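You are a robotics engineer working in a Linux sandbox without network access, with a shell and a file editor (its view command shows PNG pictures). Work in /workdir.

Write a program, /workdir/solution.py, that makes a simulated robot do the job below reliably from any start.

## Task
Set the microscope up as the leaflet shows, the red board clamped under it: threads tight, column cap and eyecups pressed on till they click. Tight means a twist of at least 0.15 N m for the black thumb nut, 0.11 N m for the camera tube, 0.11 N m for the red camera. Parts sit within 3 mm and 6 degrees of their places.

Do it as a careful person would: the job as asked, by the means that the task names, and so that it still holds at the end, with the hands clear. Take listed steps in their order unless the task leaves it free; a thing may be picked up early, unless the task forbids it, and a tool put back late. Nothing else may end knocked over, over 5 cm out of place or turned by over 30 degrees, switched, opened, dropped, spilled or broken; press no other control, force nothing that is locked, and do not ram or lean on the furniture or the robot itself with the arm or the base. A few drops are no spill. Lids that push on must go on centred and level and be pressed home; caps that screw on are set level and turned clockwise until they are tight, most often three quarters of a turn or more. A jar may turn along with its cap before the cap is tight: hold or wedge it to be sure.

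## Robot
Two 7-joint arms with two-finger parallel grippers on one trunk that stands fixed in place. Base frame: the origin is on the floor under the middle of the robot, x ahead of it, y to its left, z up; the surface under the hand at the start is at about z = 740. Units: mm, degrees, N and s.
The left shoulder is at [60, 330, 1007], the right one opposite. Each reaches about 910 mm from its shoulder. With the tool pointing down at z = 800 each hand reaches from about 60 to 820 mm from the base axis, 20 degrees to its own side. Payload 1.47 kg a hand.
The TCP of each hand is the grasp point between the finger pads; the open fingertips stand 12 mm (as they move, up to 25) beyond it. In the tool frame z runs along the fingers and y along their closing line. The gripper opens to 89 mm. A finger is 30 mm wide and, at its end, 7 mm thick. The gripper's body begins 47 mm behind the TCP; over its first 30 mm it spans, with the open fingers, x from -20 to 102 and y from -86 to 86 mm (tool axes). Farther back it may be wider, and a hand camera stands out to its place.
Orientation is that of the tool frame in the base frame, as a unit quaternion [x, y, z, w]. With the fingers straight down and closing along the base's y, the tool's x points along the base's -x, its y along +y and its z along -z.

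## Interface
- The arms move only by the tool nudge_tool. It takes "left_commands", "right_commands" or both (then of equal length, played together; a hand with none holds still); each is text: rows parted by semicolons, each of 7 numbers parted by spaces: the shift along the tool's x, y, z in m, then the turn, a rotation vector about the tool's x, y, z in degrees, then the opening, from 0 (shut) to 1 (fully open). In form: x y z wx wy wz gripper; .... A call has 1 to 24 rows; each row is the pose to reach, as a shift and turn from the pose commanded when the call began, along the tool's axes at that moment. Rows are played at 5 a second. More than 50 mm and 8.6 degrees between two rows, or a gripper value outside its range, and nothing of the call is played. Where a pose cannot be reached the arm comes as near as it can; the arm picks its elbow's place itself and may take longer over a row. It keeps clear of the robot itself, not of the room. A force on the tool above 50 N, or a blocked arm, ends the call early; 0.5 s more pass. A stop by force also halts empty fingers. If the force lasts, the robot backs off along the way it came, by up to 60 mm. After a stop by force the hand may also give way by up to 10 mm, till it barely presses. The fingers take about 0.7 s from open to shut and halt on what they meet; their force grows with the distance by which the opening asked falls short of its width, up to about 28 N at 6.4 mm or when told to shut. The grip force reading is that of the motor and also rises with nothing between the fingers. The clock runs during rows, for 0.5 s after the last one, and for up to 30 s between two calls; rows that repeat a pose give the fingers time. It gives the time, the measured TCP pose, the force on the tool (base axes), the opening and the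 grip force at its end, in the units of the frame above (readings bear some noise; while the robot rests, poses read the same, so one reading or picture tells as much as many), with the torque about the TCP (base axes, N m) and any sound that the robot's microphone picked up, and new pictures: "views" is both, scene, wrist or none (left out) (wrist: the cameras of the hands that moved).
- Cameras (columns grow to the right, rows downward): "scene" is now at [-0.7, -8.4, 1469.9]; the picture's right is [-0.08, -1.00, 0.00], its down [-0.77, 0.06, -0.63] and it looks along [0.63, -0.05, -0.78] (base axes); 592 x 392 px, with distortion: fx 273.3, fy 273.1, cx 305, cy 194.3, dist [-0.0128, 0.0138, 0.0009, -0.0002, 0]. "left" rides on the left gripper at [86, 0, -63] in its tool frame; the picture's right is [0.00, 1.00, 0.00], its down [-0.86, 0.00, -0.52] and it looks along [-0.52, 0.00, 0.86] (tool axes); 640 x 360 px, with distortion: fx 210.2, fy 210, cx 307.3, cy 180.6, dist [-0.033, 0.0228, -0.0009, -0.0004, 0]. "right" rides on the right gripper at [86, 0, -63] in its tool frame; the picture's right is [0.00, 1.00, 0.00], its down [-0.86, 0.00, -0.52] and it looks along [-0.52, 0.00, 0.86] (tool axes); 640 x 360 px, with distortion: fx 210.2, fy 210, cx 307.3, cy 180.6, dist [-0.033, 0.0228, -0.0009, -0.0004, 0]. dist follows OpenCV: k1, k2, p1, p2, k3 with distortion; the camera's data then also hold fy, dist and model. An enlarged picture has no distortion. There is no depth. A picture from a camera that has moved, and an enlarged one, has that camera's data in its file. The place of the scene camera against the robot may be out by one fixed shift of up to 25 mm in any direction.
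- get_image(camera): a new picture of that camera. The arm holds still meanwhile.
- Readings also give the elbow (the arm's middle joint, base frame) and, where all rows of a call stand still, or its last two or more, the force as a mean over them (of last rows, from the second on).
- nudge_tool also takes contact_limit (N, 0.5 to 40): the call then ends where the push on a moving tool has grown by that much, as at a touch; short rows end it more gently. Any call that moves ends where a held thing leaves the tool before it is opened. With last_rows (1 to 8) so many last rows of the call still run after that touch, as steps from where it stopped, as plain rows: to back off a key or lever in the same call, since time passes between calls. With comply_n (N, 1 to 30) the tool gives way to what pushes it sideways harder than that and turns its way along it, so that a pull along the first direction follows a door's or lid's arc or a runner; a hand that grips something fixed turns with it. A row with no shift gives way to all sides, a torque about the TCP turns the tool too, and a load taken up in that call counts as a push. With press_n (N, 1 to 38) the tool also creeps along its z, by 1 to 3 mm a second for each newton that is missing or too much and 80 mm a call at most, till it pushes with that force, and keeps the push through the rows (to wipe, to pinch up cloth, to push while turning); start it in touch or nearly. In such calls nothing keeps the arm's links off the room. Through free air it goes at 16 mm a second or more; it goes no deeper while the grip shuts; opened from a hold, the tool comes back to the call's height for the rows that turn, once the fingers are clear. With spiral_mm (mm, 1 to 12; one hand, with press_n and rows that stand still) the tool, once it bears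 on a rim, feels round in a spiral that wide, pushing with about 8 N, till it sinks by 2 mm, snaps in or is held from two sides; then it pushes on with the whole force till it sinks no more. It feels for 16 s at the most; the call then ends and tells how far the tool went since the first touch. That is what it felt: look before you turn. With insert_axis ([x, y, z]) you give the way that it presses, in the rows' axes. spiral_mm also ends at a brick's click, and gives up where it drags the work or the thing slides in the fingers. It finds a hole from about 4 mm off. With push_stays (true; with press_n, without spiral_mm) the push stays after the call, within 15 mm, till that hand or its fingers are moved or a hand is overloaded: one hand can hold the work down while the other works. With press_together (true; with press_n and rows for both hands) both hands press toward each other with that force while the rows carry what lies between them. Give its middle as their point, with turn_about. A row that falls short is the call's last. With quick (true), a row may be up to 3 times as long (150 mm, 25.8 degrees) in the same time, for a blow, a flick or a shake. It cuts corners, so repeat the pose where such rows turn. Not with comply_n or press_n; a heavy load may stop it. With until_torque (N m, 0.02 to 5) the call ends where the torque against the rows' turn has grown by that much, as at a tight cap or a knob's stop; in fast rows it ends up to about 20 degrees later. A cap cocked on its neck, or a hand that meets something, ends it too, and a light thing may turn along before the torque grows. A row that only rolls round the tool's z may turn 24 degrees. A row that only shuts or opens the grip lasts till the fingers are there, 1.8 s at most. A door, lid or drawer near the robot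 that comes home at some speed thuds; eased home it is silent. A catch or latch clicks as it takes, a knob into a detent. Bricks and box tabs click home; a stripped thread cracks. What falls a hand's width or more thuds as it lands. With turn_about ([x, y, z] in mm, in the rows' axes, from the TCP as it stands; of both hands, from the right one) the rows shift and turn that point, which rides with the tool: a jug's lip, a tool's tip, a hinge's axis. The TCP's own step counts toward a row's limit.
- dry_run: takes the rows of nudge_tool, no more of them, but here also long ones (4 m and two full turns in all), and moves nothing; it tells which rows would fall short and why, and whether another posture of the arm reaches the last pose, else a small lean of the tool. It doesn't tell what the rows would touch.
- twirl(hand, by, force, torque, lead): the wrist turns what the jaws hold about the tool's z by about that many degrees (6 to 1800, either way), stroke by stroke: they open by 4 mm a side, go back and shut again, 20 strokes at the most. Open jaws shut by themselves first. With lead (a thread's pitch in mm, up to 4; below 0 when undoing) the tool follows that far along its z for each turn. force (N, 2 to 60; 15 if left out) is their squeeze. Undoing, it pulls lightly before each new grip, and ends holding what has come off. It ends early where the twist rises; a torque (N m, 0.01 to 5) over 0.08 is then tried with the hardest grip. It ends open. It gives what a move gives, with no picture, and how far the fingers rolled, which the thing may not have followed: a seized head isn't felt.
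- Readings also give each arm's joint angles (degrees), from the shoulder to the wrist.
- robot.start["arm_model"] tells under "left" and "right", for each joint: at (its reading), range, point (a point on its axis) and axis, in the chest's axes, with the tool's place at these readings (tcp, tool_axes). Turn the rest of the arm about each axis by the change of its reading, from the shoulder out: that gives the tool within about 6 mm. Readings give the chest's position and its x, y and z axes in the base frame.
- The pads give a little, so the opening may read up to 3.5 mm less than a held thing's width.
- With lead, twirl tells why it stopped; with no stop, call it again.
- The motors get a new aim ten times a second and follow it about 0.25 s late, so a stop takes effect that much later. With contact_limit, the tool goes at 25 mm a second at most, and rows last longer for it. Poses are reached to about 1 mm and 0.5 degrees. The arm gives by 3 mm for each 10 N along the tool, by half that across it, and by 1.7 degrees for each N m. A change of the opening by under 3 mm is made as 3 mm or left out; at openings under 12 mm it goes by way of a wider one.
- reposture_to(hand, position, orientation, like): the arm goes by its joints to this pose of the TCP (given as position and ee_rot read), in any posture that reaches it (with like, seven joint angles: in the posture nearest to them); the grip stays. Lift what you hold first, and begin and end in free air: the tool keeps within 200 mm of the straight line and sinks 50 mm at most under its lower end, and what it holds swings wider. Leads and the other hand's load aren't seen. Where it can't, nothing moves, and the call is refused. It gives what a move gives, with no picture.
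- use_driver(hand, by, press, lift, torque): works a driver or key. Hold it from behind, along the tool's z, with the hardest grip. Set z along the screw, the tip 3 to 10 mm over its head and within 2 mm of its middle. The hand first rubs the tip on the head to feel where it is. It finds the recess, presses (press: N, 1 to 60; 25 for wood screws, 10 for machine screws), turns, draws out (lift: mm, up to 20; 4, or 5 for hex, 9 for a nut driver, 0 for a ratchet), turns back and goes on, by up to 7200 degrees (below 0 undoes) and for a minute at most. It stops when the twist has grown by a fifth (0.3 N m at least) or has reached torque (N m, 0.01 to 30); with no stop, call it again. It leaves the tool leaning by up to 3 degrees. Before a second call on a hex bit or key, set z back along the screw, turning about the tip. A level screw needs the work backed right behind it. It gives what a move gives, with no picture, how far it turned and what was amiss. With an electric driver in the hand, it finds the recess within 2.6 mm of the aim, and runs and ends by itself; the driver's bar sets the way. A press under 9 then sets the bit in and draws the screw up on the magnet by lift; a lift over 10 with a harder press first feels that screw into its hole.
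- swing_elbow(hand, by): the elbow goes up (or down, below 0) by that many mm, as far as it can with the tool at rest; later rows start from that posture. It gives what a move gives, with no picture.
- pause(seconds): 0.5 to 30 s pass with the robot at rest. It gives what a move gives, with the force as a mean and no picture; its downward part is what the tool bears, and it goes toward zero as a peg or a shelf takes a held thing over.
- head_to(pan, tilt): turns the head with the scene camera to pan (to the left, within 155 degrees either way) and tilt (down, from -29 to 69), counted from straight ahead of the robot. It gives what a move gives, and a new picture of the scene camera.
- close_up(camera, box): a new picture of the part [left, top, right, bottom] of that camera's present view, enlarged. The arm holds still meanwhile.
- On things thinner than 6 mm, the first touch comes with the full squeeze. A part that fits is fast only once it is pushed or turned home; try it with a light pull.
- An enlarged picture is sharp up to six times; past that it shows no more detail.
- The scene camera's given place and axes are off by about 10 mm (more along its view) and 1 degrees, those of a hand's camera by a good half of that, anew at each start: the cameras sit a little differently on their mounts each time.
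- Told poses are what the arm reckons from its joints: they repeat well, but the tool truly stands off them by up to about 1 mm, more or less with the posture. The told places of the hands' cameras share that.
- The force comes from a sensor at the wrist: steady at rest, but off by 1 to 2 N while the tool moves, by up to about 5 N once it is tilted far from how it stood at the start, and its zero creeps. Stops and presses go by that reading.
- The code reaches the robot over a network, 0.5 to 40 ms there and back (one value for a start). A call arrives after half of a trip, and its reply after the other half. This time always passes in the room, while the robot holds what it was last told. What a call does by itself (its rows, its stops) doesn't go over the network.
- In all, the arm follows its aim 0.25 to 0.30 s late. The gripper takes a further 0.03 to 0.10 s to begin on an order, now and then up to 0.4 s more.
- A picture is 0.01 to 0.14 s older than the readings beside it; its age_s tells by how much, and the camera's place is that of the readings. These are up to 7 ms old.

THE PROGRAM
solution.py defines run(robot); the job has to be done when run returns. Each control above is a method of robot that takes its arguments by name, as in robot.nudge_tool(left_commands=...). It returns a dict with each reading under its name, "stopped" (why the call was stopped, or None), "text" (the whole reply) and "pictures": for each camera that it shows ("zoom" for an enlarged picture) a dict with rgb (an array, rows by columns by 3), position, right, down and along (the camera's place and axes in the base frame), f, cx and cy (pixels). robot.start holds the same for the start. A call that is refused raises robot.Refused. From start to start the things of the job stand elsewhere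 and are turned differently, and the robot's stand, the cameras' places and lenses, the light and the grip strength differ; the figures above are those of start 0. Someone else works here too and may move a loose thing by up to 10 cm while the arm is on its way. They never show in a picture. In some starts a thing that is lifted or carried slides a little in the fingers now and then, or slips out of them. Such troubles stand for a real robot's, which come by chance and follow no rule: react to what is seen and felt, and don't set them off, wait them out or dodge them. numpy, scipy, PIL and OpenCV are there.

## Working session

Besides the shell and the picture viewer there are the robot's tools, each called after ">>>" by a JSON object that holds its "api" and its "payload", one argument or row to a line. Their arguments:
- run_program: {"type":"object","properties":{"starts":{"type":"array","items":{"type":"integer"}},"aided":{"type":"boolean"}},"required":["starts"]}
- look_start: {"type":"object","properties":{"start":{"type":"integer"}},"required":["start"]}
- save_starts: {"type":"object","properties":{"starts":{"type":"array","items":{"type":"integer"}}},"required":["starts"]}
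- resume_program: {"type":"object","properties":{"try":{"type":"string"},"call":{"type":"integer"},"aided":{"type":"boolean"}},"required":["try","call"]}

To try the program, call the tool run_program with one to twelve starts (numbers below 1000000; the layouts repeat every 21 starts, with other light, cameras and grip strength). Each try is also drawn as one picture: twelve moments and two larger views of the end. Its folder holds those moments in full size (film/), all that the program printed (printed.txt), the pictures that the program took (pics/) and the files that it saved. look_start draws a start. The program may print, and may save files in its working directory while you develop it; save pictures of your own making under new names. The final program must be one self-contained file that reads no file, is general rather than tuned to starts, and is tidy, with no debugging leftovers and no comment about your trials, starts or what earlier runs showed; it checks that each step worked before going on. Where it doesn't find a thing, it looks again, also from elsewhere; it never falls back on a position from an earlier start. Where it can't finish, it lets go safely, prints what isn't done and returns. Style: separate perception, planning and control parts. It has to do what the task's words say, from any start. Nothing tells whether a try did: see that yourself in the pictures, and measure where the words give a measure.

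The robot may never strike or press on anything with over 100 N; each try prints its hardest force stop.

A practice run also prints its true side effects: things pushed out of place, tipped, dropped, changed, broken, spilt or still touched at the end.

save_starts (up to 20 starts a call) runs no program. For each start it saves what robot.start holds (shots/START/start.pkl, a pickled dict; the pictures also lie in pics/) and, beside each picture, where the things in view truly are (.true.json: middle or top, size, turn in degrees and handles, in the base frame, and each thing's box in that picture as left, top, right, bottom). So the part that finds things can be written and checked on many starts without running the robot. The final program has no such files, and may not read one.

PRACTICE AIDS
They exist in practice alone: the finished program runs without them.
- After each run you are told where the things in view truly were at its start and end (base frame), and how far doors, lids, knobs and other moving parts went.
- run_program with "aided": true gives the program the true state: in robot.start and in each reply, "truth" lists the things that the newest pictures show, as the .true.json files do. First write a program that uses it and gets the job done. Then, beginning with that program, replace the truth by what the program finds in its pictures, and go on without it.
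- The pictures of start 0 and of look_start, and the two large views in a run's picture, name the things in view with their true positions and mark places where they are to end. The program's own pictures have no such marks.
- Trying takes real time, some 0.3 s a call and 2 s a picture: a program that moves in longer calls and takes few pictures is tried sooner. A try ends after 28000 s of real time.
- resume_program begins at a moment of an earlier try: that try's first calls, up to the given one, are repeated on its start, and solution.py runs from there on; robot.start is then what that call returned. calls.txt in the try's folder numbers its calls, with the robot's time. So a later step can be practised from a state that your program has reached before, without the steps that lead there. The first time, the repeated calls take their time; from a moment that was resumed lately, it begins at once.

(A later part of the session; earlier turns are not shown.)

```bash
cd /workdir/src; cat 70_job.py
```

```text
# =====================================================================================
# Control: the job
# =====================================================================================

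SURVEY_BOX, FINGER_BOXES = (125, 0, 489, 205), ((70, 195, 300, 324), (315, 195, 545, 324))


class Job:
    def __init__(self, robot):
        arms, chest = robot.start['arm_model'], robot.start['chest position']
        limbs = [Limb(name, Joints(arms[name], chest)) for name in ('left', 'right')]
        self.hands, self.scene = {limb.name: Hand(robot, limb) for limb in limbs}, Scene()
        self.planner = Planner(limbs, self.scene)
        self.leg, self.surveys, self.doubts = None, 0, []

    # ----- looking

    def go_home(self, hand):
        """Brings an empty hand home: round the things if it can, else upward and then by its joints."""
        if gap(hand.frame, hand.limb.home)[0] > 20:
            for _ in range(4):
                with suppress(Trouble):
                    hand.travel(hand.limb.home, self.scene.things)
                    break
                hand.glide(moved(hand.aim, 40 * Z), stride=10, contact_limit=15)
            hand.take_posture(hand.limb.home)

    def survey_views(self, boxes=()):
        """Pictures of the whole table, each time from other places, and of the boxes in each hand's first view."""
        views, extras = [], []
        for hand in self.hands.values():
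            hand.opening = WIDEST
            for index, frame in enumerate(self.planner.survey_frames(hand.limb, self.surveys)):
                with suppress(Trouble):
                    hand.travel(frame, self.scene.things)
                extras += [hand.view(box) for box in boxes if index == 0]
                views.append(hand.view(SURVEY_BOX))
            self.go_home(hand)
        self.surveys += 1
        return views, extras

    def wanted(self):
        return [KINDS[step.kind] for step in self.planner.open_steps()]

    def first_survey(self):
        for hand in self.hands.values():
            self.go_home(hand)
        views = []
        for _ in SURVEY_PATTERNS:
            more, finger_views = self.survey_views(() if self.scene.placed else FINGER_BOXES)
            views += more
            if not self.scene.placed:
                self.scene.find_fixtures(views, finger_views)
            if self.scene.placed and (self.scene.find_loose(self.wanted(), views) or self.surveys > 1):
                return
        raise Trouble('the base is not found')

    def look_at(self, thing, limbs, shunned=None):
        """A close view of the thing from a place of its own, as a list that is empty if there is no such place."""
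        limb, frame = self.planner.viewpoint(thing, limbs, shunned)
        if limb is None:
            return []
        hand = self.hands[limb.name]
        hand.opening = WIDEST
        hand.travel(frame, self.scene.things)
        return [hand.view_of(surroundings(thing, 15))]

    def inspect(self, step):
        """Looks closely at the things for a step that have been seen only from afar."""
        for thing in set(self.planner.things_for(step)) - self.scene.sighted:
            views = self.look_at(thing, self.planner.limbs)
            if views and not self.scene.refit(thing, views):
                self.scene.things.remove(thing)
            for hand in self.hands.values():
                self.go_home(hand)

    def locate(self, hand, view, mouth, parent):
        """Fits the microscope, and the parent on it, to a close view and to a wide one round the mouth of a seat."""
        views = [view, hand.view_of(square(mouth, 130))]
        if not self.scene.refit_stand(views):
            raise Trouble('the microscope is not where it was')
        if parent != 'base':
            things = [self.scene.placed[name] for name in family(parent) if name in self.scene.placed]
            self.scene.refit_placed(things, views, (0.8, 0.3))

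    def sight(self, hand, points=()):
        """Looks how the held thing sits in the fingers; gives the view, which also shows the points."""
        thing = hand.load
        view = hand.view_of(np.vstack([surroundings(thing, 6), *points]))
        thing.frame = view.tool @ hand.held
        if not self.scene.refit_held(thing, view) and thing.kind.soft:
            raise Slip('it is not in the fingers')
        hand.held = inverse(view.tool) @ thing.frame
        return view

    def check(self, hand, thing, step):
        """Looks, if need be from two places, whether the thing sits on its seat."""
        parent, eye = self.scene.placed[step.parent], None
        felt = level_with(inverse(parent.frame) @ thing.frame, step.seat)
        for play in ((1.5, 0.8), (3, 2.5)):
            views = [hand.view_of(surroundings(thing, 15))] if eye is None else self.look_at(thing, [hand.limb], eye)
            for view in views:
                self.locate(hand, view, thing.frame, step.parent)
                seat, thing.frame, eye = parent.frame @ step.seat, parent.frame @ felt, view.eye
                if step.twist:
                    seat = seat @ turn(Z, heading(thing.frame[:3, 0] @ seat[:3, :3]))
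                support = self.scene.refit_placed([thing], views, play)
                distance, angle = thing.kind.apart(thing.frame, seat)
                across = thing.kind.apart(level_with(thing.frame, seat), seat)[0]
                if support > Guess.FAIR and distance < 5 and angle < 6 and (across < 2.7 or not step.drop):
                    return
        raise Trouble('it does not sit in its place')

    # ----- handling

    def approach(self, plan, step):
        """Brings a hand close over a thing, looking at it on the way; gives the leg that is to follow."""
        leg, last, views = None, None, []
        for _ in range(5):
            leg = leg or plan(step)
            if leg is None:
                self.clear_hands()
                self.inspect(step)
                leg = plan(step)
            if leg is None:
                raise Trouble('it is not found, or no hand can take it')
            if last and last.limb is not leg.limb:
                self.go_home(self.hands[last.limb.name])
            hand, thing, views = self.hands[leg.limb.name], leg.thing, views[-1:] * bool(last and last.thing is leg.thing)
            hand.opening, last = WIDEST if leg.pick.station.standoff > 120 else leg.pick.opening, leg
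            hand.travel(leg.pick.hover, self.scene.things)
            for back in (None, 65):
                if back:
                    hand.opening = leg.pick.opening
                    hand.glide(leg.pick.tool @ shift(z=-back))
                views.append(hand.view_of(surroundings(thing, 6 if back else 20)))
                if not self.scene.refit(thing, views):
                    self.scene.things.remove(thing)
                    raise Trouble('it is not where it was')
                frame = thing.kind.nearest(thing.frame, leg.pick.frame)
                visit = gap(frame, leg.pick.frame)[0] < 15 and self.planner.rechecked(leg, replace(leg.pick, frame=frame))
                leg = visit and replace(leg, pick=visit)
                if not leg:
                    break
            else:
                return leg
        raise Trouble('no grasp holds up to a close look')

    def pick(self, hand, leg):
        visit, thing = leg.pick, leg.thing
        hand.opening, near = visit.opening, visit.tool @ shift(z=-4)
        hand.glide(visit.tool @ shift(z=-35))
        deepest = visit.tool @ shift(z=0 if leg.grasp.firm else 1.8)
        hand.play(hand.steps(hand.aim, near, 4) + hand.steps(near, deepest, 1.2), contact_limit=6)
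        if gap(hand.frame, visit.tool)[0] > 3:
            hand.limb.shunned.append(visit.tool)
            raise Trouble('the fingers met something')
        hand.set_opening(0.76 * leg.grasp.width if thing.kind.soft else 0)
        if not thing.kind.soft and abs(hand.width - leg.grasp.width) > 5:
            hand.limb.shunned.append(visit.tool)
            raise Trouble('the fingers did not get hold of it')
        off = twist_of(inverse(hand.frame) @ visit.tool) * (1, 0, 1, 0, 1, 0)
        hand.load, hand.held = thing, frame_of(off) @ inverse(leg.grasp.tool)
        if not hand.glide(visit.lifted, stride=5, contact_limit=18):
            hand.glide(visit.tool, stride=5, contact_limit=18)
            hand.load = None
            raise Trouble('it does not come free')

    def release(self, hand, visit):
        hand.set_opening(visit.opening)
        hand.glide(hand.aim @ shift(z=-min(visit.station.standoff, 100)), stride=15)

    def put_down(self, hand, visit):
        thing = hand.load
        hand.travel(visit.lifted, self.scene.things)
        self.sight(hand)
        lower(hand, visit.frame @ inverse(hand.held), unit(visit.station.way_out), 8, 5)
        thing.frame = visit.frame
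        self.release(hand, visit)

    def seat(self, hand, leg):
        """Brings the held thing onto its seat, as far as it goes without force; gives the force on the free tool."""
        visit, step = leg.put, leg.put.station.step
        parent = self.scene.placed[step.parent]
        place = inverse(parent.frame) @ visit.frame
        hand.travel(visit.lifted, self.scene.things)
        for _ in range(3):
            mouth = parent.frame @ place @ shift(z=step.guided)
            self.locate(hand, self.sight(hand, square(mouth, 20)), mouth, step.parent)
            frame, grasp, free = parent.frame @ place, replace(leg.grasp, tool=inverse(hand.held)), hand.force
            slid = np.greater(gap(grasp.tool, leg.grasp.tool), (4, 5)).any()
            if slid and not self.planner.rechecked(replace(leg, grasp=grasp), replace(visit, frame=frame)):
                raise Trouble('it has slid too far in the fingers')
            target, axis = frame @ grasp.tool, frame[:3, 2]
            if insert(hand, target, axis, step, free) and hand.width > grasp.width - 5:
                return free
            hand.glide(moved(hand.aim, axis * (step.guided + 25 - (hand.aim - target)[:3, 3] @ axis)), stride=8)
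        raise Trouble('it does not go in')

    def seat_of(self, step):
        return self.scene.placed[step.parent].frame @ step.seat

    def install(self, hand, leg):
        thing, visit, step = leg.thing, leg.put, leg.put.station.step
        hand.clicked, doubt = False, None
        free = self.seat(hand, leg)
        if step.twist and Screwing(hand, step, replace(visit, frame=self.seat_of(step)), free).run() < step.twist:
            doubt = f'{step.name}: may not be tight'
        if step.press:
            hand.push(-visit.frame[:3, 2], 8, 5)
        if not step.twist:
            hand.relax(free - 5 * visit.frame[:3, 2] * (step.drop > 0))
        self.release(hand, visit)
        for _ in range(2 * bool(step.press)):
            if not hand.clicked:
                self.press_home(hand, thing, step)
        if step.press and not hand.clicked:
            doubt = f'{step.name}: no click was heard'
        if doubt or not (step.twist or step.press):
            self.check(hand, thing, step)
        thing.frame = level_with(thing.frame, self.seat_of(step))
        self.scene.placed[step.name] = thing
        self.doubts += [doubt] * bool(doubt)

    def press_home(self, hand, thing, step):
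        """Presses along the thing's axis, slanting toward the microscope's middle plane so as not to twist it."""
        seat, base = self.seat_of(step), self.scene.placed['base'].frame
        thing.frame = level_with(thing.frame, seat)
        target = self.planner.pressing_frame(hand.limb, thing, step.press, hand.frame)
        if target is None:
            raise Trouble('there is no room to press it')
        hand.opening = step.press
        hand.travel(moved(target, 30 * seat[:3, 2]), self.scene.things)
        press(hand, target, seat[:3, 2], unit(seat[:3, 2] + base[:3, 1] * (inverse(base) @ seat)[1, 3] / 150))
        hand.opening = 60
        hand.glide(hand.aim @ shift(z=-30))

    def move(self, plan, step):
        """Does the leg that the plan gives, and brings the hand home."""
        self.leg = leg = self.approach(plan, step)
        hand = self.hands[leg.limb.name]
        try:
            self.pick(hand, leg)
            if leg.put.station.step:
                self.install(hand, leg)
            else:
                self.put_down(hand, leg.put)
        except Slip:
            self.lose(hand, leg)
            raise
        self.go_home(hand)

    # ----- troubles

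    def lose(self, hand, leg):
        """Forgets where a thing that has slipped is, unless it can only have gone down its guide."""
        thing, step, hand.load = leg.thing, leg.put.station.step, None
        off = carry(inverse(leg.put.frame), thing.frame[:3, 3])
        if step and np.hypot(*off[:2]) < 5 and off[2] < step.guided:
            thing.frame = leg.put.frame @ shift(z=-step.drop)
        elif thing in self.scene.things:
            self.scene.things.remove(thing)

    def clear(self, hand):
        """Puts back what the hand holds, and brings it home."""
        for _ in range(3):
            try:
                if hand.load:
                    self.put_down(hand, self.leg.pick)
                elif gap(hand.frame, hand.limb.home)[0] > 20:
                    hand.set_opening(hand.width + 9)
                    hand.glide(hand.aim @ shift(z=-50), stride=10, contact_limit=15)
                return self.go_home(hand)
            except Slip:
                self.lose(hand, self.leg)
            except Trouble:
                hand.glide(moved(hand.aim, 40 * Z), stride=10, contact_limit=15)

    def clear_hands(self):
        for hand in self.hands.values():
            self.clear(hand)

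    def persist(self, action, step, tries):
        """Tries an action for a step; after each trouble clears the hands and looks over the table anew."""
        for left in reversed(range(tries)):
            try:
                return action(step)
            except Trouble as trouble:
                print(f'{step.name}: {trouble}')
                self.clear_hands()
                if not left:
                    raise
                views, _ = self.survey_views()
                self.scene.refit_stand(views)
                self.scene.find_loose(self.wanted(), views)

    # ----- the steps

    def fetch_early(self, step):
        if self.planner.early_leg(step):
            self.move(self.planner.early_leg, step)

    def set_up(self, step):
        for _ in range(6):
            if step.name not in self.scene.placed:
                self.move(self.planner.next_leg, step)
        if step.name not in self.scene.placed:
            raise Trouble('it does not get to its seat')

    def do(self, step):
        urgent = self.planner.open_steps()[1:] if step.kind == 'arm' else []
        for _ in range(2):
            urgent = [later for later in urgent if self.planner.is_urgent(later)]
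            for later in urgent[::-1]:
                with suppress(Trouble):
                    self.persist(self.fetch_early, later, 3)
            urgent = [later for later in urgent if not self.scene.sighted & set(self.planner.things_for(later)[:1])]
        self.persist(self.set_up, step, 6)
        for limb in self.planner.limbs:
            limb.shunned.clear()


def run(robot):
    job = Job(robot)
    try:
        job.first_survey()
        for step in STEPS:
            job.do(step)
    except Trouble as trouble:
        print(f'Stopped: {trouble}.')
    undone = [step.name for step in job.planner.open_steps()] + job.doubts
    print('Not done: ' + '; '.join(undone) if undone else 'The microscope is set up.')
```

```bash
cd /workdir/src; sed -n 1,380p 50_plan.py
```

```text
# =====================================================================================
# Planning: the leaflet's steps, and where each thing can be held
# =====================================================================================

@dataclass(eq=False)
class Step:
    """A thing of this kind goes to a seat on an earlier one, guided over the last mm of its way down.

    It is let go the drop above its seat, or pressed by fingertips that far apart, or turned on a thread till tight.
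    """
    name: str
    kind: str
    parent: str
    seat: np.ndarray
    guided: float
    drop: float = 0.0
    press: float = 0.0
    lead: float = 0.0
    twist: float = 0.0


def pair(kind, parent, seats, guided, **more):
    return [Step(f'{side} {kind}', kind, parent.format(side), seat, guided, **more)
            for side, seat in zip(('left', 'right'), seats)]


STEPS = [
    Step('holder', 'holder', 'base', shift(z=DECK), 5),
    Step('board', 'board', 'holder', shift(z=14), 2, drop=3.2),
    *pair('clamp', 'holder', [shift(0, STUD_Y * side, 15.8) for side in SIDES], 15.5, drop=4),
    *pair('nut', 'holder', [shift(0, STUD_Y * side, 23.8) for side in SIDES], 11, lead=1, twist=0.15),
    Step('sleeve', 'sleeve', 'base', shift(COLUMN_X, 0, 30), COLUMN_TOP - 30),
    Step('arm', 'arm', 'base', shift(COLUMN_X, 0, 140), COLUMN_TOP - 140),
    Step('cap', 'cap', 'base', shift(COLUMN_X, 0, COLUMN_TOP - 11), 11, press=14),
    Step('zoom', 'zoom', 'arm', shift(-COLUMN_X, 0, -18), 49),
    Step('head', 'head', 'zoom', shift(-2.6, 0, 88.5), 19),
    *pair('eyepiece', 'head', [mouth @ shift(z=-20) for mouth in MOUTHS], 20),
    *pair('eyecup', '{} eyepiece', [shift(z=42)] * 2, 6, press=25),
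    Step('tube', 'tube', 'head', PORT, 7, lead=1.8, twist=0.11),
    Step('camera', 'camera', 'tube', shift(z=35), 7, lead=1.8, twist=0.11),
    *pair('lamp', 'base', [shift(0, SOCKET_Y * side, DECK) @ turn(Z, -90 * side) for side in SIDES], 16)]


def family(name):
    """The name of a step's thing, and those of all that it bears."""
    return [name, *(member for step in STEPS if step.parent == name for member in family(step.name))]


@dataclass
class Pinch:
    """Two opposite sides: the point between them, the line across, and how far past it the fingertips may go."""
    middle: tuple
    headings: tuple
    width: float
    depths: tuple
    cost: float = 0.0
    steepest: float = 180.0
    firm: bool = True
    slants: tuple = (0,)


def makeshift(middle, headings, width, depths):
    """A pinch that is good enough only to move a thing to a better place."""
    return Pinch(middle, headings, width, depths, 5, 60, False)


def by_ends(length, depths):
    return Pinch((0, 0, length / 2), (90,), length, depths, 5, 30, False, (90, -90))


ALL_ROUND = tuple(range(0, 180, 30))
PINCHES = {
    'holder': [Pinch((0, 0, 9), (0,), 52, (6.5, 3.5)),
               *(makeshift((0, STUD_Y * side, 28), ALL_ROUND, 6, (8,)) for side in SIDES)],
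    'board': [Pinch((0, 0, 1), (0,), 34, (3.2,), steepest=0), makeshift((0, 0, 1), (90,), 62, (2.7, -0.3)),
              *(makeshift((0, y, 1), (0,), 34, (3.2, -0.3)) for y in (0, 24, -24))],
    'clamp': [Pinch((0, 0, 6), (90,), 34, (4.5,), steepest=10), Pinch((0, 0, 6), (0,), 16, (4.5,), steepest=10),
              makeshift((0, 0, 6), (90,), 34, (4.5, 3)), makeshift((0, 0, 6), (0,), 16, (4.5, 3))],
    'nut': [Pinch((0, 0, 8.5), (0,), 24, (6, 4.8, 3.5)), makeshift((0, 0, 8.5), (0,), 24, (1.5,)), by_ends(13, (8, 5))],
    'sleeve': [Pinch((0, 0, 98), (0,), 38, (18, 12, 7)), Pinch((0, 0, 65), (0,), 38, (14, 8), 1),
               makeshift((0, 0, 100), (45,), 53, (14, 8))],
    'arm': [Pinch((-6, 0, 45), (90,), 52, (14, 9)), Pinch((0, 0, 46), (0,), 52, (12, 7)),
            makeshift((0, 0, 48), (45, 135), 73, (12,))],
    'cap': [Pinch((0, 0, 8.5), (0,), 34, (6.5, 5, 3.5)), makeshift((0, 0, 8.5), (45,), 48, (6, 3.5)),
            makeshift((0, 0, 8.5), (0,), 34, (0.5,)), by_ends(16, (10,))],
    'zoom': [Pinch((0, 0, 98), (0, 90), 46, (10, 7, 4)), Pinch((0, 0, 72), ALL_ROUND, 56.4, (14, 8), 0.5, 75),
             makeshift((0, 0, 99), (45, 135), 65, (10, 6))],
    'head': [Pinch((12, 0, 42), (90,), 54, (16, 11, 7)), makeshift((17.4, 0, 65), ALL_ROUND, 20, (2,)),
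             makeshift((9, 0, 50), (30, 150), 72, (8,))],
    'eyepiece': [Pinch((0, 0, 34), (0,), 30, (11, 8, 5)), by_ends(48, (9, 5))],
    'eyecup': [Pinch((0, 0, 11), (0,), 35, (8, 6, 4)), makeshift((0, 0, 11), (0,), 35, (2,)), by_ends(14, (10, 6))],
    'tube': [Pinch((0, 0, 21), (0,), 29, (14, 10, 6)), by_ends(41.5, (9, 5)),
             Pinch((0, 0, 19), (90,), 47, (9, 5), 9, 150, False, (40, -40))],
    'camera': [Pinch((0, 0, 28), (0,), 46, (15, 10)), makeshift((0, 0, 30), (45,), 62, (12,))],
    'lamp': [Pinch((0, 0, 30), (0, 90), 24, (11, 8, 5)), makeshift((0, 0, 30), (45, 135), 33.5, (10, 6)),
             makeshift((0, 0, 62), ALL_ROUND, 6.6, (12,)), makeshift((25, 0, 80), (90,), 18, (12, 8))]}
LEANS = (0, *(side * lean for lean in (8, 15, 22, 28, 35, 42, 50, 60, 75, 90, 105, 120, 135, 150) for side in SIDES), 180)


@dataclass(eq=False)
class Grasp:
    """The tool's frame in the frame of the thing that it holds."""
    tool: np.ndarray
    width: float
    cost: float
    firm: bool


@lru_cache(maxsize=None)
def grasps_of(kind):
    grasps, flips = [], (0, 180)[:1 + kind.symmetry % 2]
    for pinch in PINCHES[kind.name]:
        for across, flip, slant in product(pinch.headings, flips, pinch.slants):
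            closing = pose(pinch.middle) @ turn(Z, across - 90 + flip) @ turn(X, slant)
            for lean, aside, depth in product(LEANS, (0, -8, 8), pinch.depths):
                if abs(lean) <= pinch.steepest:
                    tool = closing @ turn(Y, 180 + lean) @ shift(-aside, 0, depth - fingertip(pinch.width))
                    cost = min(abs(lean) / 25, 3) + 0.12 * (pinch.depths[0] - depth) + abs(aside) * (0.04 if lean else 0.2)
                    grasps.append(Grasp(tool, pinch.width, pinch.cost + cost, pinch.firm))
    return grasps


# =====================================================================================
# Planning: the reach of the arms and the room that they need
# =====================================================================================

DOWN = turn(Y, 180)


def beads(start, end, radius):
    """Balls (rows of centre and radius) along a line."""
    count = int(np.linalg.norm(np.subtract(end, start)) / min(radius, 18)) + 2
    return np.c_[np.linspace(start, end, count), np.full(count, radius)]


@lru_cache(maxsize=200)
def hand_balls(width, spacing=5):
    """Balls that cover the gripper, its camera and the wrist, in the tool's frame."""
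    rims = Shape(finger_solids(width), spacing).edges
    rows = [rims[rims[:, 9] == 0][:, [0, 1, 2, 9]],
            beads((91, -3, -68), (91, 3, -68), 19), beads((88, 0, -80), (33, 0, -118), 12),
            beads((-42, -10, -96), (-42, 10, -96), 20), beads((0, 0, -140), (0, 0, -180), 40),
            beads((0, 0, -200), (0, 0, -245), 44)]
    rows += [beads((x, radius - 54, z), (x, 54 - radius, z), radius)
             for x, z, radius in ((12, -57, 11), (-12, -57, 11), (0, -56, 10), (0, -80, 26), (0, -112, 35))]
    knuckle = [np.interp(width, (0, 22, 44, 67, WIDEST), values) for values in ((45, 56, 65, 74, 81), (-42, -48, -55, -63, -71))]
    tip, half = fingertip(width), width / 2
    for side in SIDES:
        rows += [beads((x, side * (half + 9), tip - 45), (x, side * 20, -76), 7) for x in (-9, 9)]
        bends = [(0, side * y, z) for y, z in ((half + 10, tip - 36), (half + 26, tip - 61), knuckle, (45, -91))]
        rows += [beads(start, end, 9) for start, end in zip(bends, bends[1:])]
    return np.vstack(rows)


@lru_cache(maxsize=None)
def outer_balls(width):
    """Those of the hand's balls that a flat surface can touch first."""
    balls = hand_balls(width)
    return balls[np.unique((balls[:, :3] @ Probe.SIGHTS.T + balls[:, 3:]).argmax(axis=0))]


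def shape_balls(shape, frame):
    """Balls that cover a shape at a frame."""
    points = probe_of(shape, 200).points[:3].T
    return np.c_[carry(frame, points), np.full(len(points), shape.radius / 25)]


def spread_balls(frames, balls):
    """The balls, given in a frame, at each of the frames."""
    centres = balls[:, :3] @ frames[:, :3, :3].swapaxes(1, 2) + frames[:, None, :3, 3]
    return np.concatenate([centres, np.broadcast_to(balls[:, 3:], (*centres.shape[:2], 1))], axis=2)


def clearance(balls, bodies, enough):
    """For each set of balls, its least distance from the bodies, up to what is enough."""
    least = np.full(balls.shape[:2], float(enough))
    centres, radii = balls[..., :3], balls[..., 3]
    low, high = (centres - balls[..., 3:]).min(axis=(0, 1)), (centres + balls[..., 3:]).max(axis=(0, 1))
    for body in bodies:
        if np.linalg.norm(body.centre - body.centre.clip(low, high)) < body.shape.radius + enough:
            local = carry(inverse(body.frame), centres)
            outside = np.maximum(body.shape.hull.min(axis=0) - local, local - body.shape.hull.max(axis=0))
            near = outside.max(axis=2) < radii + enough
            least[near] = np.minimum(least[near], body.shape.distance(local[near]) - radii[near])
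    return least.min(axis=1)


def headroom(balls):
    return (balls[..., 2] - balls[..., 3]).min(axis=-1) - TABLE


def resemble(frames, model):
    """Which of the frames are within about 20 degrees and a finger's length of the model."""
    near = np.linalg.norm((frames - model)[..., :3, 3], axis=-1) < 60
    return near & (np.sum((frames * model)[..., :3, :3], axis=(-2, -1)) > 2.87)


def excess(values, easy, limit):
    """A cost that grows from 0 at the easy value to 1 at the limit, and is infinite beyond."""
    share = np.maximum((np.asarray(values) - easy) / (limit - easy), 0)
    return np.where(share > 1, np.inf, share ** 2)


class Joints:
    """An arm's joints as the robot tells them. They follow the tool by the least motion, and shun their ends."""

    HOME = np.array([-134.0, 67, 139, 131, -39, 105, -104])

    def __init__(self, model, chest):
        self.zero, (self.low, self.high) = np.array(model['at']), np.transpose(model['range'])
        self.points, self.axes = np.add(model['point'], chest), unit(model['axis'])
        self.tool = pose(np.add(model['tcp'], chest), np.transpose(model['tool_axes']))

    def links(self, angles):
        """The tool's frame, and a point and the direction of each axis."""
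        swings = Rotation.from_rotvec(self.axes * (angles - self.zero)[:, None], degrees=True).as_matrix()
        frame, points, axes = pose(), [], []
        for point, axis, swing in zip(self.points, self.axes, swings):
            points.append(carry(frame, point))
            axes.append(frame[:3, :3] @ axis)
            frame = frame @ pose(point - swing @ point, swing)
        return frame @ self.tool, np.array(points), np.array(axes)

    def follow(self, frames):
        """The angles and the points of the joints as the tool goes from home through the frames."""
        angles = self.HOME
        for frame in np.repeat(frames, 2, axis=0):
            tool, points, axes = self.links(angles)
            miss = np.r_[(frame - tool)[:3, 3] / 300, Rotation.from_matrix(frame[:3, :3] @ tool[:3, :3].T).as_rotvec()]
            effect = np.c_[np.cross(axes, tool[:3, 3] - points) / 300, axes].T
            ease = 0.1 * (angles.clip(self.low + 30, self.high - 30) - angles)
            wanted = np.linalg.solve(effect @ effect.T + 1e-4 * np.eye(6), np.degrees(miss) - effect @ ease)
            angles = angles + ease + effect.T @ wanted
            yield angles, points


class Limb:
    """What one arm can reach with its elbow up and out. A state is a tool's position, lean and unwound yaw."""

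    UPPER, FORE, FORE_BEND, TOOL, OFFSET, SWIVEL = 297.7, 351.2, np.radians(12.7), 246.8, 76.0, np.radians(30)
    UNSEEN_ROOM = [Body(Shape([block('grey', 900, 600, 0, 900)], 100), shift(y=950 * side)) for side in SIDES]

    def __init__(self, name, joints):
        self.name, self.joints, self.shoulder = name, joints, joints.points[0]
        self.side, self.shunned = np.sign(self.shoulder[1]), []
        self.home = shift(300, 480 * self.side, 1060) @ turn(Z, 60 * self.side) @ DOWN

    def posture(self, frames):
        """The tool's root, the wrist, and the direction from there up the forearm."""
        along = frames[..., :3, 2]
        wrist = root = frames[..., :3, 3] - self.TOOL * along
        for _ in range(3):
            span = np.linalg.norm(self.shoulder - wrist, axis=-1, keepdims=True)
            back = (self.shoulder - wrist) / span
            level = unit(np.cross(back, Z))
            out = np.cos(self.SWIVEL) * np.cross(level, back) + np.sin(self.SWIVEL) * self.side * level
            cosine = (self.FORE ** 2 + span ** 2 - self.UPPER ** 2) / (2 * self.FORE * span)
            rise = np.arccos(cosine.clip(-1, 1)) + self.FORE_BEND
            forearm = np.cos(rise) * back + np.sin(rise) * out
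            wrist = root + self.OFFSET * unit(forearm - along * np.sum(forearm * along, axis=-1, keepdims=True))
        return root, wrist, forearm

    def roll(self, frames):
        """The tool's yaw, and how far it has rolled from the place near the end of the last joint's range."""
        yaw = np.degrees(np.arctan2(-frames[..., 1, 0] - frames[..., 0, 1], frames[..., 1, 1] - frames[..., 0, 0]))
        reach = frames[..., :3, 3] - self.TOOL * frames[..., :3, 2] - self.shoulder
        radial = np.degrees(np.arctan2(reach[..., 1], reach[..., 0]))
        roll = (self.side * (yaw - radial) + 45) % 360 - 45
        return radial + self.side * roll, roll

    def strain(self, frames):
        """A cost for each frame of the tool; infinite where the arm can't take it."""
        _, wrist, forearm = self.posture(frames)
        span, roll = np.linalg.norm(wrist - self.shoulder, axis=-1), self.roll(frames)[1]
        lean = np.degrees(np.arccos(-frames[..., 2, 2].clip(-1, 1)))
        straight = -np.sum(forearm * frames[..., :3, 2], axis=-1)
        return (3 * excess(span, 590, 640) + excess(-span, -330, -250) + 3 * excess(-roll, -20, 30)
                + 2 * excess(roll, 250, 300) + 2 * excess(straight, 0.8, 1.01) + 2 * excess(-straight, 0.5, 0.9)
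                + 5 * excess(lean, 0, 90) + 12 * excess(lean, 42, 80) + excess(-self.side * wrist[..., 1], 0, 200)
                + sum(4 * resemble(frames, frame) for frame in self.shunned))

    def copes(self, frames, bodies):
        """Whether the arm gets from home through the frames with its joints off their ends and its forearm clear."""
        angles, points = (np.array(track) for track in zip(*self.joints.follow(frames)))
        spare = np.minimum(angles - self.joints.low, self.joints.high - angles).min()
        forearm = np.insert(np.linspace(points[:, 4], points[:, 3], 7, axis=1), 3, 55, axis=2)
        return spare > 8 and angles[:, 5].min() > 20 and clearance(forearm, [*bodies, *self.UNSEEN_ROOM], 1).min() > 0

    def balls(self, frames, held):
        """The balls of the hand, the wrist and the forearm at each frame, with more margin far from the TCP."""
        root, wrist, forearm = self.posture(frames)
        held = np.c_[held[:, :3], held[:, 3] + np.interp(np.linalg.norm(held[:, :3], axis=1), (55, 115), (0, 4))]
        limb = [((root + wrist) / 2, 55)] + [(wrist + up * forearm, 68 + up / 14) for up in range(0, 281, 70)]
        limb = np.stack([np.c_[centres, np.full(len(frames), radius)] for centres, radius in limb], axis=1)
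        return np.concatenate([spread_balls(frames, held), limb], axis=1)

    def state(self, frame):
        along = frame[:3, 2]
        return np.r_[frame[:3, 3], unit(np.cross(-Z, along))[:2] * angle_between(-Z, along), self.roll(frame)[0]]

    @staticmethod
    def frames(states):
        lean = Rotation.from_rotvec(states[:, 3:] * (1, 1, 0), degrees=True)
        frames = np.tile(pose(), (len(states), 1, 1))
        frames[:, :3, :3] = (lean * Rotation.from_rotvec(states[:, 3:] * Z, degrees=True)).as_matrix()
        frames[:, :3, 3] = states[:, :3]
        return frames @ DOWN

    def between(self, first, second, stride, swing):
        """Frames from one state to another, at most the stride (mm) and the swing (degrees) apart."""
        change = second - first
        count = int(max(np.linalg.norm(change[:3]) / stride, (np.linalg.norm(change[3:5]) + abs(change[5])) / swing))
        return self.frames(np.linspace(first, second, count + 2))

    def along(self, states, stride, swing):
        return np.concatenate([self.between(*ends, stride, swing)[1:] for ends in zip(states, states[1:])])


def cheapest_path(costs, revise):
    """The cheapest nodes from node 0 to node 1, where revise tells what a link with a hopeful cost really costs."""
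    while True:
        best, before = np.r_[0, np.full(len(costs) - 1, np.inf)], np.zeros(len(costs), int)
        changed = np.array([0])
        while len(changed):
            offers = best[changed, None] + costs[changed]
            better = np.flatnonzero(offers.min(axis=0) < np.minimum(best, best[1]))
            before[better], best[better] = changed[offers.argmin(axis=0)[better]], offers.min(axis=0)[better]
            changed = better
        if np.isinf(best[1]):
            return None
        path = [1]
        while path[0]:
            path.insert(0, before[path[0]])
        for link in reversed(list(zip(path, path[1:]))):
            cost = revise(*sorted(link))
            if cost > costs[link] + 1e-6:
                costs[link] = costs[link[::-1]] = cost
                break
        else:
            return path


def find_way(limb, start, end, held, bodies):
    """States from start to end that keep the arm and what it holds clear of the bodies, and high over the table."""
    ends = [limb.state(start), limb.state(end)]
    states = list(ends)
    for state, pull, rise in product(ends, (0, 0.3, 0.6, 1), (0, 50, 110, 190)):
        front = np.array([450, 200 * limb.side, max(state[2], 930)])
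        states.append(np.r_[state[:3] + pull * (front - state[:3]) + rise * Z, state[3:]])
        if pull == 1 or rise == 110:
            states.append(states[-1] * (1, 1, 1, 0, 0, 1))
    plain, chance = len(states), np.random.default_rng(0)
    states = np.r_[states, np.repeat(states, 5, axis=0) + chance.normal(size=(5 * plain, 6)) * (70, 90, 40, 12, 12, 30)]
    change = states[:, None] - states
    lengths = np.linalg.norm(change[..., :3], axis=2) + np.linalg.norm(change[..., 3:], axis=2) + 40
    at_ends = limb.balls(np.array([start, end]), held)
    room, lowest = clearance(at_ends, bodies, 20), min(25, headroom(at_ends).min() - 2)
    if room[1] < -3:
        return None

    def crowding(frames):
        balls = limb.balls(frames, held)
        away = np.linalg.norm(frames[:, None, :3, 3] - [start[:3, 3], end[:3, 3]], axis=2)
        least = np.minimum(10, (room - 2 + 0.08 * away).min(axis=1))
        return excess(-clearance(balls, bodies, 40), -40, -least), excess(-headroom(balls), -135, -lowest)

    @lru_cache(maxsize=None)
    def revise(first, second):
        frames = limb.between(states[first], states[second], 20, 10)
        strain, roll = limb.strain(frames)[1:-1], limb.roll(frames)[1]
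        if np.isinf(strain).any() or np.abs(np.diff(roll)).max() > 90:
            return np.inf
        near, low = crowding(frames)
        sideways = np.linalg.norm(change[first, second] * (1, 1, 0, 1, 1, 1)) + 1
        return lengths[first, second] * (1 + 8 * near.mean()) + 8 * sideways * low.mean() + 2 * strain.sum()

    for count in (plain, len(states)):
        frames = limb.frames(states[:count])
```

```bash
cd /workdir/src; sed -n 381,730p 50_plan.py
```

```text
        free = np.isfinite(limb.strain(frames) + sum(crowding(frames))) | (np.arange(count) < 2)
        costs = np.where(free & free[:, None], lengths[:count, :count], np.inf)
        if path := cheapest_path(costs * (1 if count == plain else 3), revise):
            return list(states[path])


# =====================================================================================
# Planning: which hand takes a thing how, and where it is put down on the way
# =====================================================================================

STROKE = 90


@dataclass(eq=False)
class Station:
    """A place of a thing: its like frames, its way out, and how far and how wide open the empty hand comes.

    A seat has its step, and a crowd of bodies that have yet to be set up before its turn comes.
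    """
    frames: list
    way_out: np.ndarray
    standoff: float = 140.0
    gaps: tuple = (7.0, 3.5)
    cost: float = 0.0
    step: Step = None
    crowd: tuple = ()

    @property
    def stroke(self):
        return STROKE if self.step and self.step.twist else 0

    def sweeps(self, frames, tools, count):
        """The tool's frames along the empty hand's way, and along the way that it goes with the thing."""
        shares = np.linspace(0, 1, count) ** 2
        strokes = [frames @ turn(Z, -self.stroke * share) @ inverse(frames) @ tools
                   for share in np.linspace(1, 0, count, endpoint=False) if self.stroke]
        return (np.array([tools @ shift(z=-self.standoff * share) for share in shares] + strokes),
                np.array([pose(self.way_out * share) @ tools for share in shares[::max(1, count // 6)]]
                         + [pose(self.way_out) @ tools]))


@dataclass(eq=False)
class Visit:
    """A hand's call at a station."""
    station: Station
    frame: np.ndarray
    tool: np.ndarray
    opening: float

    @property
    def hover(self):
        return self.tool @ shift(z=-self.station.standoff)

    @property
    def lifted(self):
        return moved(self.tool, self.station.way_out)


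@dataclass
class Leg:
    thing: Thing
    limb: Limb
    grasp: Grasp
    pick: Visit
    put: Visit


def lying_station(thing):
    return Station([thing.frame @ spin for spin in thing.kind.turns], 40 * Z)


def seat_station(step, seat, crowd):
    spins = Kind('thread', None, Kind.ROUND).turns if step.twist else KINDS[step.kind].turns
    return Station([seat @ shift(z=step.drop) @ spin for spin in spins], seat[:3, 2] * (step.guided + 25),
                   standoff=60, gaps=(3.5,), step=step, crowd=crowd)


def spare_stations(thing, bodies, outline):
    """Free places on the table at which the thing can be put down to be taken anew."""
    kind = thing.kind
    toppled = angle_between(thing.frame[:3, 2], Z) > 60
    rests = [rest for rest in kind.rests if rest[2, 2] > 0.99 or toppled and abs(rest[2, 2]) < 0.25][:3]
    spots = np.array(list(product(range(440, 761, 25), range(-500, 501, 25), [TABLE])), float)
    stations = []
    for rest in rests:
        upright = rest[2, 2] > 0.99
        for yaw in range(0, 360 // kind.symmetry if upright else 360, 30):
            frames = np.array([pose(spot) @ turn(Z, yaw) @ rest for spot in spots[:1]]).repeat(len(spots), axis=0)
            frames[:, :3, 3] += spots - spots[0]
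            balls = spread_balls(frames, shape_balls(kind.shape, pose())[::3])
            room = np.minimum(clearance(balls, bodies, 70), inside(outline, balls).min(axis=1) + 5)
            worth = 3 * excess(-room, -70, -14) + np.abs(spots[:, 1]) / 600 + np.abs(spots[:, 0] - 500) / 400
            for _ in range(8 if upright else 3):
                best = worth.argmin()
                if np.isfinite(worth[best]):
                    stations.append(replace(lying_station(Thing(kind, frames[best])), cost=2.5 + worth[best] / 2))
                worth[np.linalg.norm(spots - spots[best], axis=1) < 110] = np.inf
    return stations


@lru_cache(maxsize=None)
def suits(kind, grasp, opening):
    """Whether the open hand gets to the grasp, and shuts, without meeting the thing elsewhere."""
    way = np.array([grasp.tool @ shift(z=-back) for back in range(0, 61, 6)])
    thing = [Body(kind.shape, pose())]
    return (clearance(spread_balls(way, hand_balls(opening)), thing, 5).min() > 2
            and clearance(spread_balls(way[:1], hand_balls(grasp.width)), thing, 5).min() > -1.2)


class RouteSearch:
    """Finds the legs by which the hands bring a thing from the first station to the second, by way of others."""

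    def __init__(self, thing, stations, holds, bodies):
        self.thing, self.kind, self.stations, self.holds, self.bodies = thing, thing.kind, stations, holds, bodies
        self.hopes, self.visits = [self.screen(station) for station in stations], {}
        self.costs = np.array([hopes.min(axis=1) for hopes in self.hopes])

    def screen(self, station):
        """The hopeful cost of each hold at each of the station's frames, by reach and by height over the table."""
        hopes = np.full((len(self.holds), len(station.frames)), np.inf)
        for limb, width in {(limb, grasp.width) for limb, grasp in self.holds}:
            rows = [row for row, hold in enumerate(self.holds) if hold[0] is limb and hold[1].width == width]
            frames = np.tile(station.frames, (len(rows), 1, 1))
            tools = frames @ np.repeat([self.holds[row][1].tool for row in rows], len(station.frames), axis=0)
            costs = np.repeat([self.holds[row][1].cost / 2 + station.cost + 0.01 for row in rows], len(station.frames))
            clear = np.repeat([self.holds[row][1].firm or not station.step for row in rows], len(station.frames))
            clear &= tools[:, 2, 2] < -0.1
            clear[clear] = headroom(spread_balls(tools[clear], outer_balls(width))) > 1.2
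            ways = np.concatenate(station.sweeps(frames[clear], tools[clear], 2))
            costs[clear] += limb.strain(ways).max(axis=0, initial=0)
            costs[clear] += np.where(np.ptp(limb.roll(ways)[1], axis=0) > 180, np.inf, 0)
            hopes[rows] = np.where(clear, costs, np.inf).reshape(len(rows), -1)
        return hopes

    def visit(self, station, limb, grasp, frame):
        """The visit with the opening that suits best, and what its closeness to other things costs."""
        tool = frame @ grasp.tool
        empty, laden = station.sweeps(frame, tool, 13)
        best, bodies = (np.inf, None), [*self.bodies, *station.crowd]
        for rank, slack in enumerate(station.gaps):
            span = 2 * np.linalg.norm(self.kind.shape.hull[:, :2], axis=1).max() if station.stroke else grasp.width
            opening = round(min(span + 2 * slack, WIDEST), 1)
            least = np.inf if suits(self.kind, grasp, opening) else 0
            for frames, width in ((laden[:1], grasp.width), (empty, opening), (laden, grasp.width)):
                if least > 0.7:
                    balls = limb.balls(frames, hand_balls(width))
                    least = min(least, clearance(balls, bodies, 12).min(), 12 * (headroom(balls).min() > 1))
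            cost = rank + 4 * excess(-least, -12, -0.7) ** 2
            if cost < best[0]:
                best = (cost, Visit(station, frame, tool, opening))
            if cost < 1:
                break
        return best

    def confirm(self, place, hold):
        """Replaces the hopeful cost of a hold at a station by the true one; gives the visit if that is no worse."""
        station, hopes, hope = self.stations[place], self.hopes[place][hold], self.costs[place, hold]
        while np.isfinite(hopes.min()) and (place, hold, hopes.argmin()) not in self.visits:
            spin = hopes.argmin()
            cost, self.visits[place, hold, spin] = self.visit(station, *self.holds[hold], station.frames[spin])
            hopes[spin] += cost
        self.costs[place, hold] = hopes.min()
        return self.visits.get((place, hold, hopes.argmin())) if hopes.min() <= hope < np.inf else None

    def cheapest(self, fewest):
        """The cost of the route that seems cheapest, and its legs as rows of place, hold and next place."""
        best, routes, found = np.r_[0, np.full(len(self.stations) - 1, np.inf)], [[]] * len(self.stations), (np.inf, [])
        for count in range(1, 5):
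            places = np.flatnonzero(best < found[0])
            if not len(places):
                break
            offers = best[places, None] + self.costs[places]
            arrivals = offers.min(axis=0) + self.costs
            holds, best = arrivals.argmin(axis=1), arrivals.min(axis=1)
            origins = places[offers[:, holds].argmin(axis=0)]
            routes = [routes[origin] + [(origin, hold, end)] for end, (origin, hold) in enumerate(zip(origins, holds))]
            if count >= fewest and best[1] < found[0]:
                found = (best[1], routes[1])
            best[:2] = np.inf
        return found

    def shun(self, place, limb, tool):
        """Makes those of an arm's holds dearer that bring its tool to the station much as in this frame."""
        rows = [row for row, hold in enumerate(self.holds) if hold[0] is limb]
        tools = np.array([self.holds[row][1].tool for row in rows])
        for spin, frame in enumerate(self.stations[place].frames):
            self.hopes[place][rows, spin] += 3 * resemble(tools, inverse(frame) @ tool)
        self.costs[place] = self.hopes[place].min(axis=1)

    def route(self, fewest, passable):
        """The cost and the first leg of the cheapest route whose legs are all passable."""
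        verdicts = {}
        while len(verdicts) < 30 and (found := self.cheapest(fewest))[1]:
            cost, links = found
            calls = sorted((place, hold) for origin, hold, end in links for place in (origin, end))
            if not all(self.confirm(place, hold) for place, hold in calls):
                continue
            legs = [Leg(self.thing, *self.holds[hold], self.confirm(origin, hold), self.confirm(end, hold))
                    for origin, hold, end in links]
            for leg, (origin, hold, end) in zip(legs, links):
                if (leg.pick, leg.put) not in verdicts:
                    verdicts[leg.pick, leg.put] = passable(leg)
                if not verdicts[leg.pick, leg.put]:
                    self.hopes[origin][hold] = np.inf
                    self.shun(origin, leg.limb, leg.pick.tool)
                    self.shun(end, leg.limb, leg.put.tool)
                    break
            else:
                return cost, legs[0]
        return np.inf, None


# =====================================================================================
# Planning: what to do next
# =====================================================================================

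SURVEY_LANES = {'left': (510, 300, 90), 'right': (-560, -340, -120)}
SURVEY_PATTERNS = ((0, 0, 0), (-40, 70, -22), (30, -40, 14))


class Planner:
    EASY = 10

    def __init__(self, limbs, scene):
        self.limbs, self.scene = limbs, scene

    def survey_frames(self, limb, pattern):
        """The tool's frames for pictures of its half of the table, moved outward where the microscope stands."""
        ahead, aside, yaw = SURVEY_PATTERNS[pattern % len(SURVEY_PATTERNS)] * np.array([1, limb.side, limb.side])
        lanes = SURVEY_LANES[limb.name]
        for x, y, pitch in [(516, y, 0) for y in lanes] + [(685, y, 11) for y in lanes[::-1]]:
            attitude = turn(Z, yaw) @ turn(Y, -pitch) @ DOWN
            frames = np.array([shift(x + ahead, y + aside + limb.side * out, 1050) @ attitude
                               for out in (*range(0, 201, 25), -50, -100)])
            room = clearance(limb.balls(frames, hand_balls(WIDEST, 12)), self.scene.things, 40)
            yield from frames[np.isfinite(limb.strain(frames)) & (room > 30)][:1]

    def open_steps(self):
        return [step for step in STEPS if step.name not in self.scene.placed]

    def things_for(self, step):
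        """The things that may serve for a step, the one on its own side first."""
        things = self.scene.loose(KINDS[step.kind])
        return sorted(things, key=lambda thing: thing.centre[1], reverse=not step.name.startswith('right'))

    def goal_of(self, step):
        seats, crowd = {name: thing.frame for name, thing in self.scene.placed.items()}, []
        for earlier in self.open_steps():
            seats[earlier.name] = seats[earlier.parent] @ earlier.seat
            if earlier is step:
                return seat_station(step, seats[step.name], tuple(crowd))
            crowd.append(Body(KINDS[earlier.kind].shape, seats[earlier.name]))

    def passable(self, leg, bodies):
        """Whether there are ways to the thing, on with it and home again, and whether the arm copes with them."""
        limb, pick, put, shape = leg.limb, leg.pick, leg.put, leg.thing.shape
        laden = np.vstack([hand_balls(leg.grasp.width, 12), shape_balls(shape, inverse(leg.grasp.tool))])
        stroke = put.frame @ turn(Z, -put.station.stroke) @ leg.grasp.tool
        parts = ((limb.home, pick.hover, hand_balls(WIDEST, 12), [Body(shape, pick.frame)], [pick.tool]),
                 (pick.lifted, put.lifted, laden, [], [put.tool, stroke, put.tool]),
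                 (put.hover, limb.home, hand_balls(put.opening, 12), [Body(shape, put.frame)], []))
        states = []
        for start, end, balls, more, then in parts:
            way = find_way(limb, start, end, balls, [*bodies, *more])
            if way is None:
                return False
            states += [*way, *map(limb.state, then)]
        return limb.copes(limb.along(states, 40, 7), bodies)

    def route(self, thing, stations, bodies, fewest=1):
        """The cost and the first leg of the best route of a thing from where it lies to the first station."""
        source, goal = lying_station(thing), stations[0]
        if np.linalg.norm(thing.frame[:3, 3] - goal.frames[0][:3, 3]) < 15:
            source = replace(source, way_out=goal.way_out, standoff=100)
        holds = [(limb, grasp) for limb in self.limbs for grasp in grasps_of(thing.kind)]
        return RouteSearch(thing, [source, *stations], holds, bodies).route(fewest, lambda leg: self.passable(leg, bodies))

    def first_leg(self, thing, step, bodies):
        """How to move the thing next: to its seat or, if that is hard or not yet due, to a better place."""
        goal, due = self.goal_of(step), step is self.open_steps()[0]
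        routes = [self.route(thing, [goal], bodies) if due else (np.inf, None)]
        if routes[0][0] > self.EASY:
            spares = spare_stations(thing, [*self.scene.things, *goal.crowd], self.scene.outline)
            routes.append(self.route(thing, [goal, *(replace(spare, crowd=goal.crowd) for spare in spares)], bodies, 2))
        return min(routes, key=lambda route: route[0])[1]

    def next_leg(self, step):
        """The next leg toward a step: of a thing of its kind or, where that is hemmed in, of a neighbour."""
        things = self.things_for(step)
        for thing in things:
            if leg := self.first_leg(thing, step, self.scene.others(thing)):
                return leg
        for thing in things:
            later = [(other, later) for later in self.open_steps()[1:] for other in self.things_for(later)[:1]]
            for other, its_step in sorted(later, key=lambda item: item[0].distance([thing.centre])[0])[:3]:
                if self.first_leg(thing, step, self.scene.others(thing, other)):
                    return self.first_leg(other, its_step, self.scene.others(other))

    def is_urgent(self, step):
        """Whether the thing for a later step should be moved now, as the microscope will be in the way by then."""
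        steps, goal = self.open_steps(), self.goal_of(step)
        gone = [thing for earlier in steps[:steps.index(step)] for thing in self.things_for(earlier)[:1]]
        for thing in self.things_for(step)[:1]:
            bodies = self.scene.others(thing, *gone)
            cost = self.route(thing, [goal], [*bodies, *goal.crowd])[0]
            return cost > self.EASY and (np.isinf(cost) or cost > self.route(thing, [goal], bodies)[0] + 1)
        return False

    def early_leg(self, step):
        for thing in self.things_for(step)[:1]:
            return self.first_leg(thing, step, self.scene.others(thing))

    def viewpoint(self, thing, limbs, shunned=None):
        """An arm, and a free frame of its tool from which the thing is in open view, and not as from the shunned eye."""
        frames = np.array([pose(thing.centre) @ turn(Z, yaw) @ turn(Y, 180 - lean) @ shift(z=-thing.shape.radius - 85)
                           for yaw in range(0, 360, 20) for lean in range(-30, 61, 15)])
        eyes, others, offers = (frames @ HAND_CAMERA)[:, :3, 3], self.scene.others(thing), []
        points = carry(thing.frame, probe_of(thing.shape, 50).points[:3].T)
        for limb in limbs:
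            room = clearance(limb.balls(frames, hand_balls(WIDEST, 12)), self.scene.things, 30)
            costs = limb.strain(frames) + 2 * excess(-room, -30, -10)
            if shunned is not None:
                costs += 6 * unit(eyes - thing.centre) @ unit(shunned - thing.centre)
            for index in np.argsort(costs)[:min(12, np.isfinite(costs).sum())]:
                hidden = np.any([other.hides(points, eyes[index]) for other in others], axis=0).mean()
                offers.append((costs[index] + 8 * hidden, limb, frames[index]))
        for _, limb, frame in sorted(offers, key=lambda offer: offer[0]):
            way = find_way(limb, limb.home, frame, hand_balls(WIDEST, 12), self.scene.things)
            if way and limb.copes(limb.along(way, 40, 7), self.scene.things):
                return limb, frame
        return None, None

    def rechecked(self, leg, visit):
        """The visit anew for the leg's grasp and the visit's frame, if it is still in reach and free."""
        station = replace(visit.station, frames=[visit.frame])
        search = RouteSearch(leg.thing, [station], [(leg.limb, leg.grasp)], self.scene.others(leg.thing))
        return search.confirm(0, 0) or search.confirm(0, 0)

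    def pressing_frame(self, limb, thing, opening, near):
        """The tool's frame that sets the lowest edges of its fingertips on the middle of the thing's top."""
        top = thing.frame @ shift(z=thing.shape.hull[:, 2].max() + 3.9)
        poses = list(product(range(0, 360, 15), range(-40, 41, 10)))
        frames = np.array([top @ turn(Z, spin) @ turn(Y, 180 + lean) @ shift(12 * np.sign(lean), 0, 3.9 - fingertip(opening))
                           for spin, lean in poses])
        ways = np.array([pose(thing.frame[:3, 2] * height) @ frames for height in (-4, 12, 30)])
        costs = limb.strain(ways).max(axis=0) + np.abs(poses)[:, 1] / 8 + np.abs(limb.roll(frames)[1] - limb.roll(near)[1]) / 200
        for way in ways:
            room = clearance(limb.balls(way, hand_balls(opening)), self.scene.others(thing), 12)
            costs += 2 * excess(-room, -12, -0.7) ** 2
        return frames[costs.argmin()] if np.isfinite(costs.min()) else None
```

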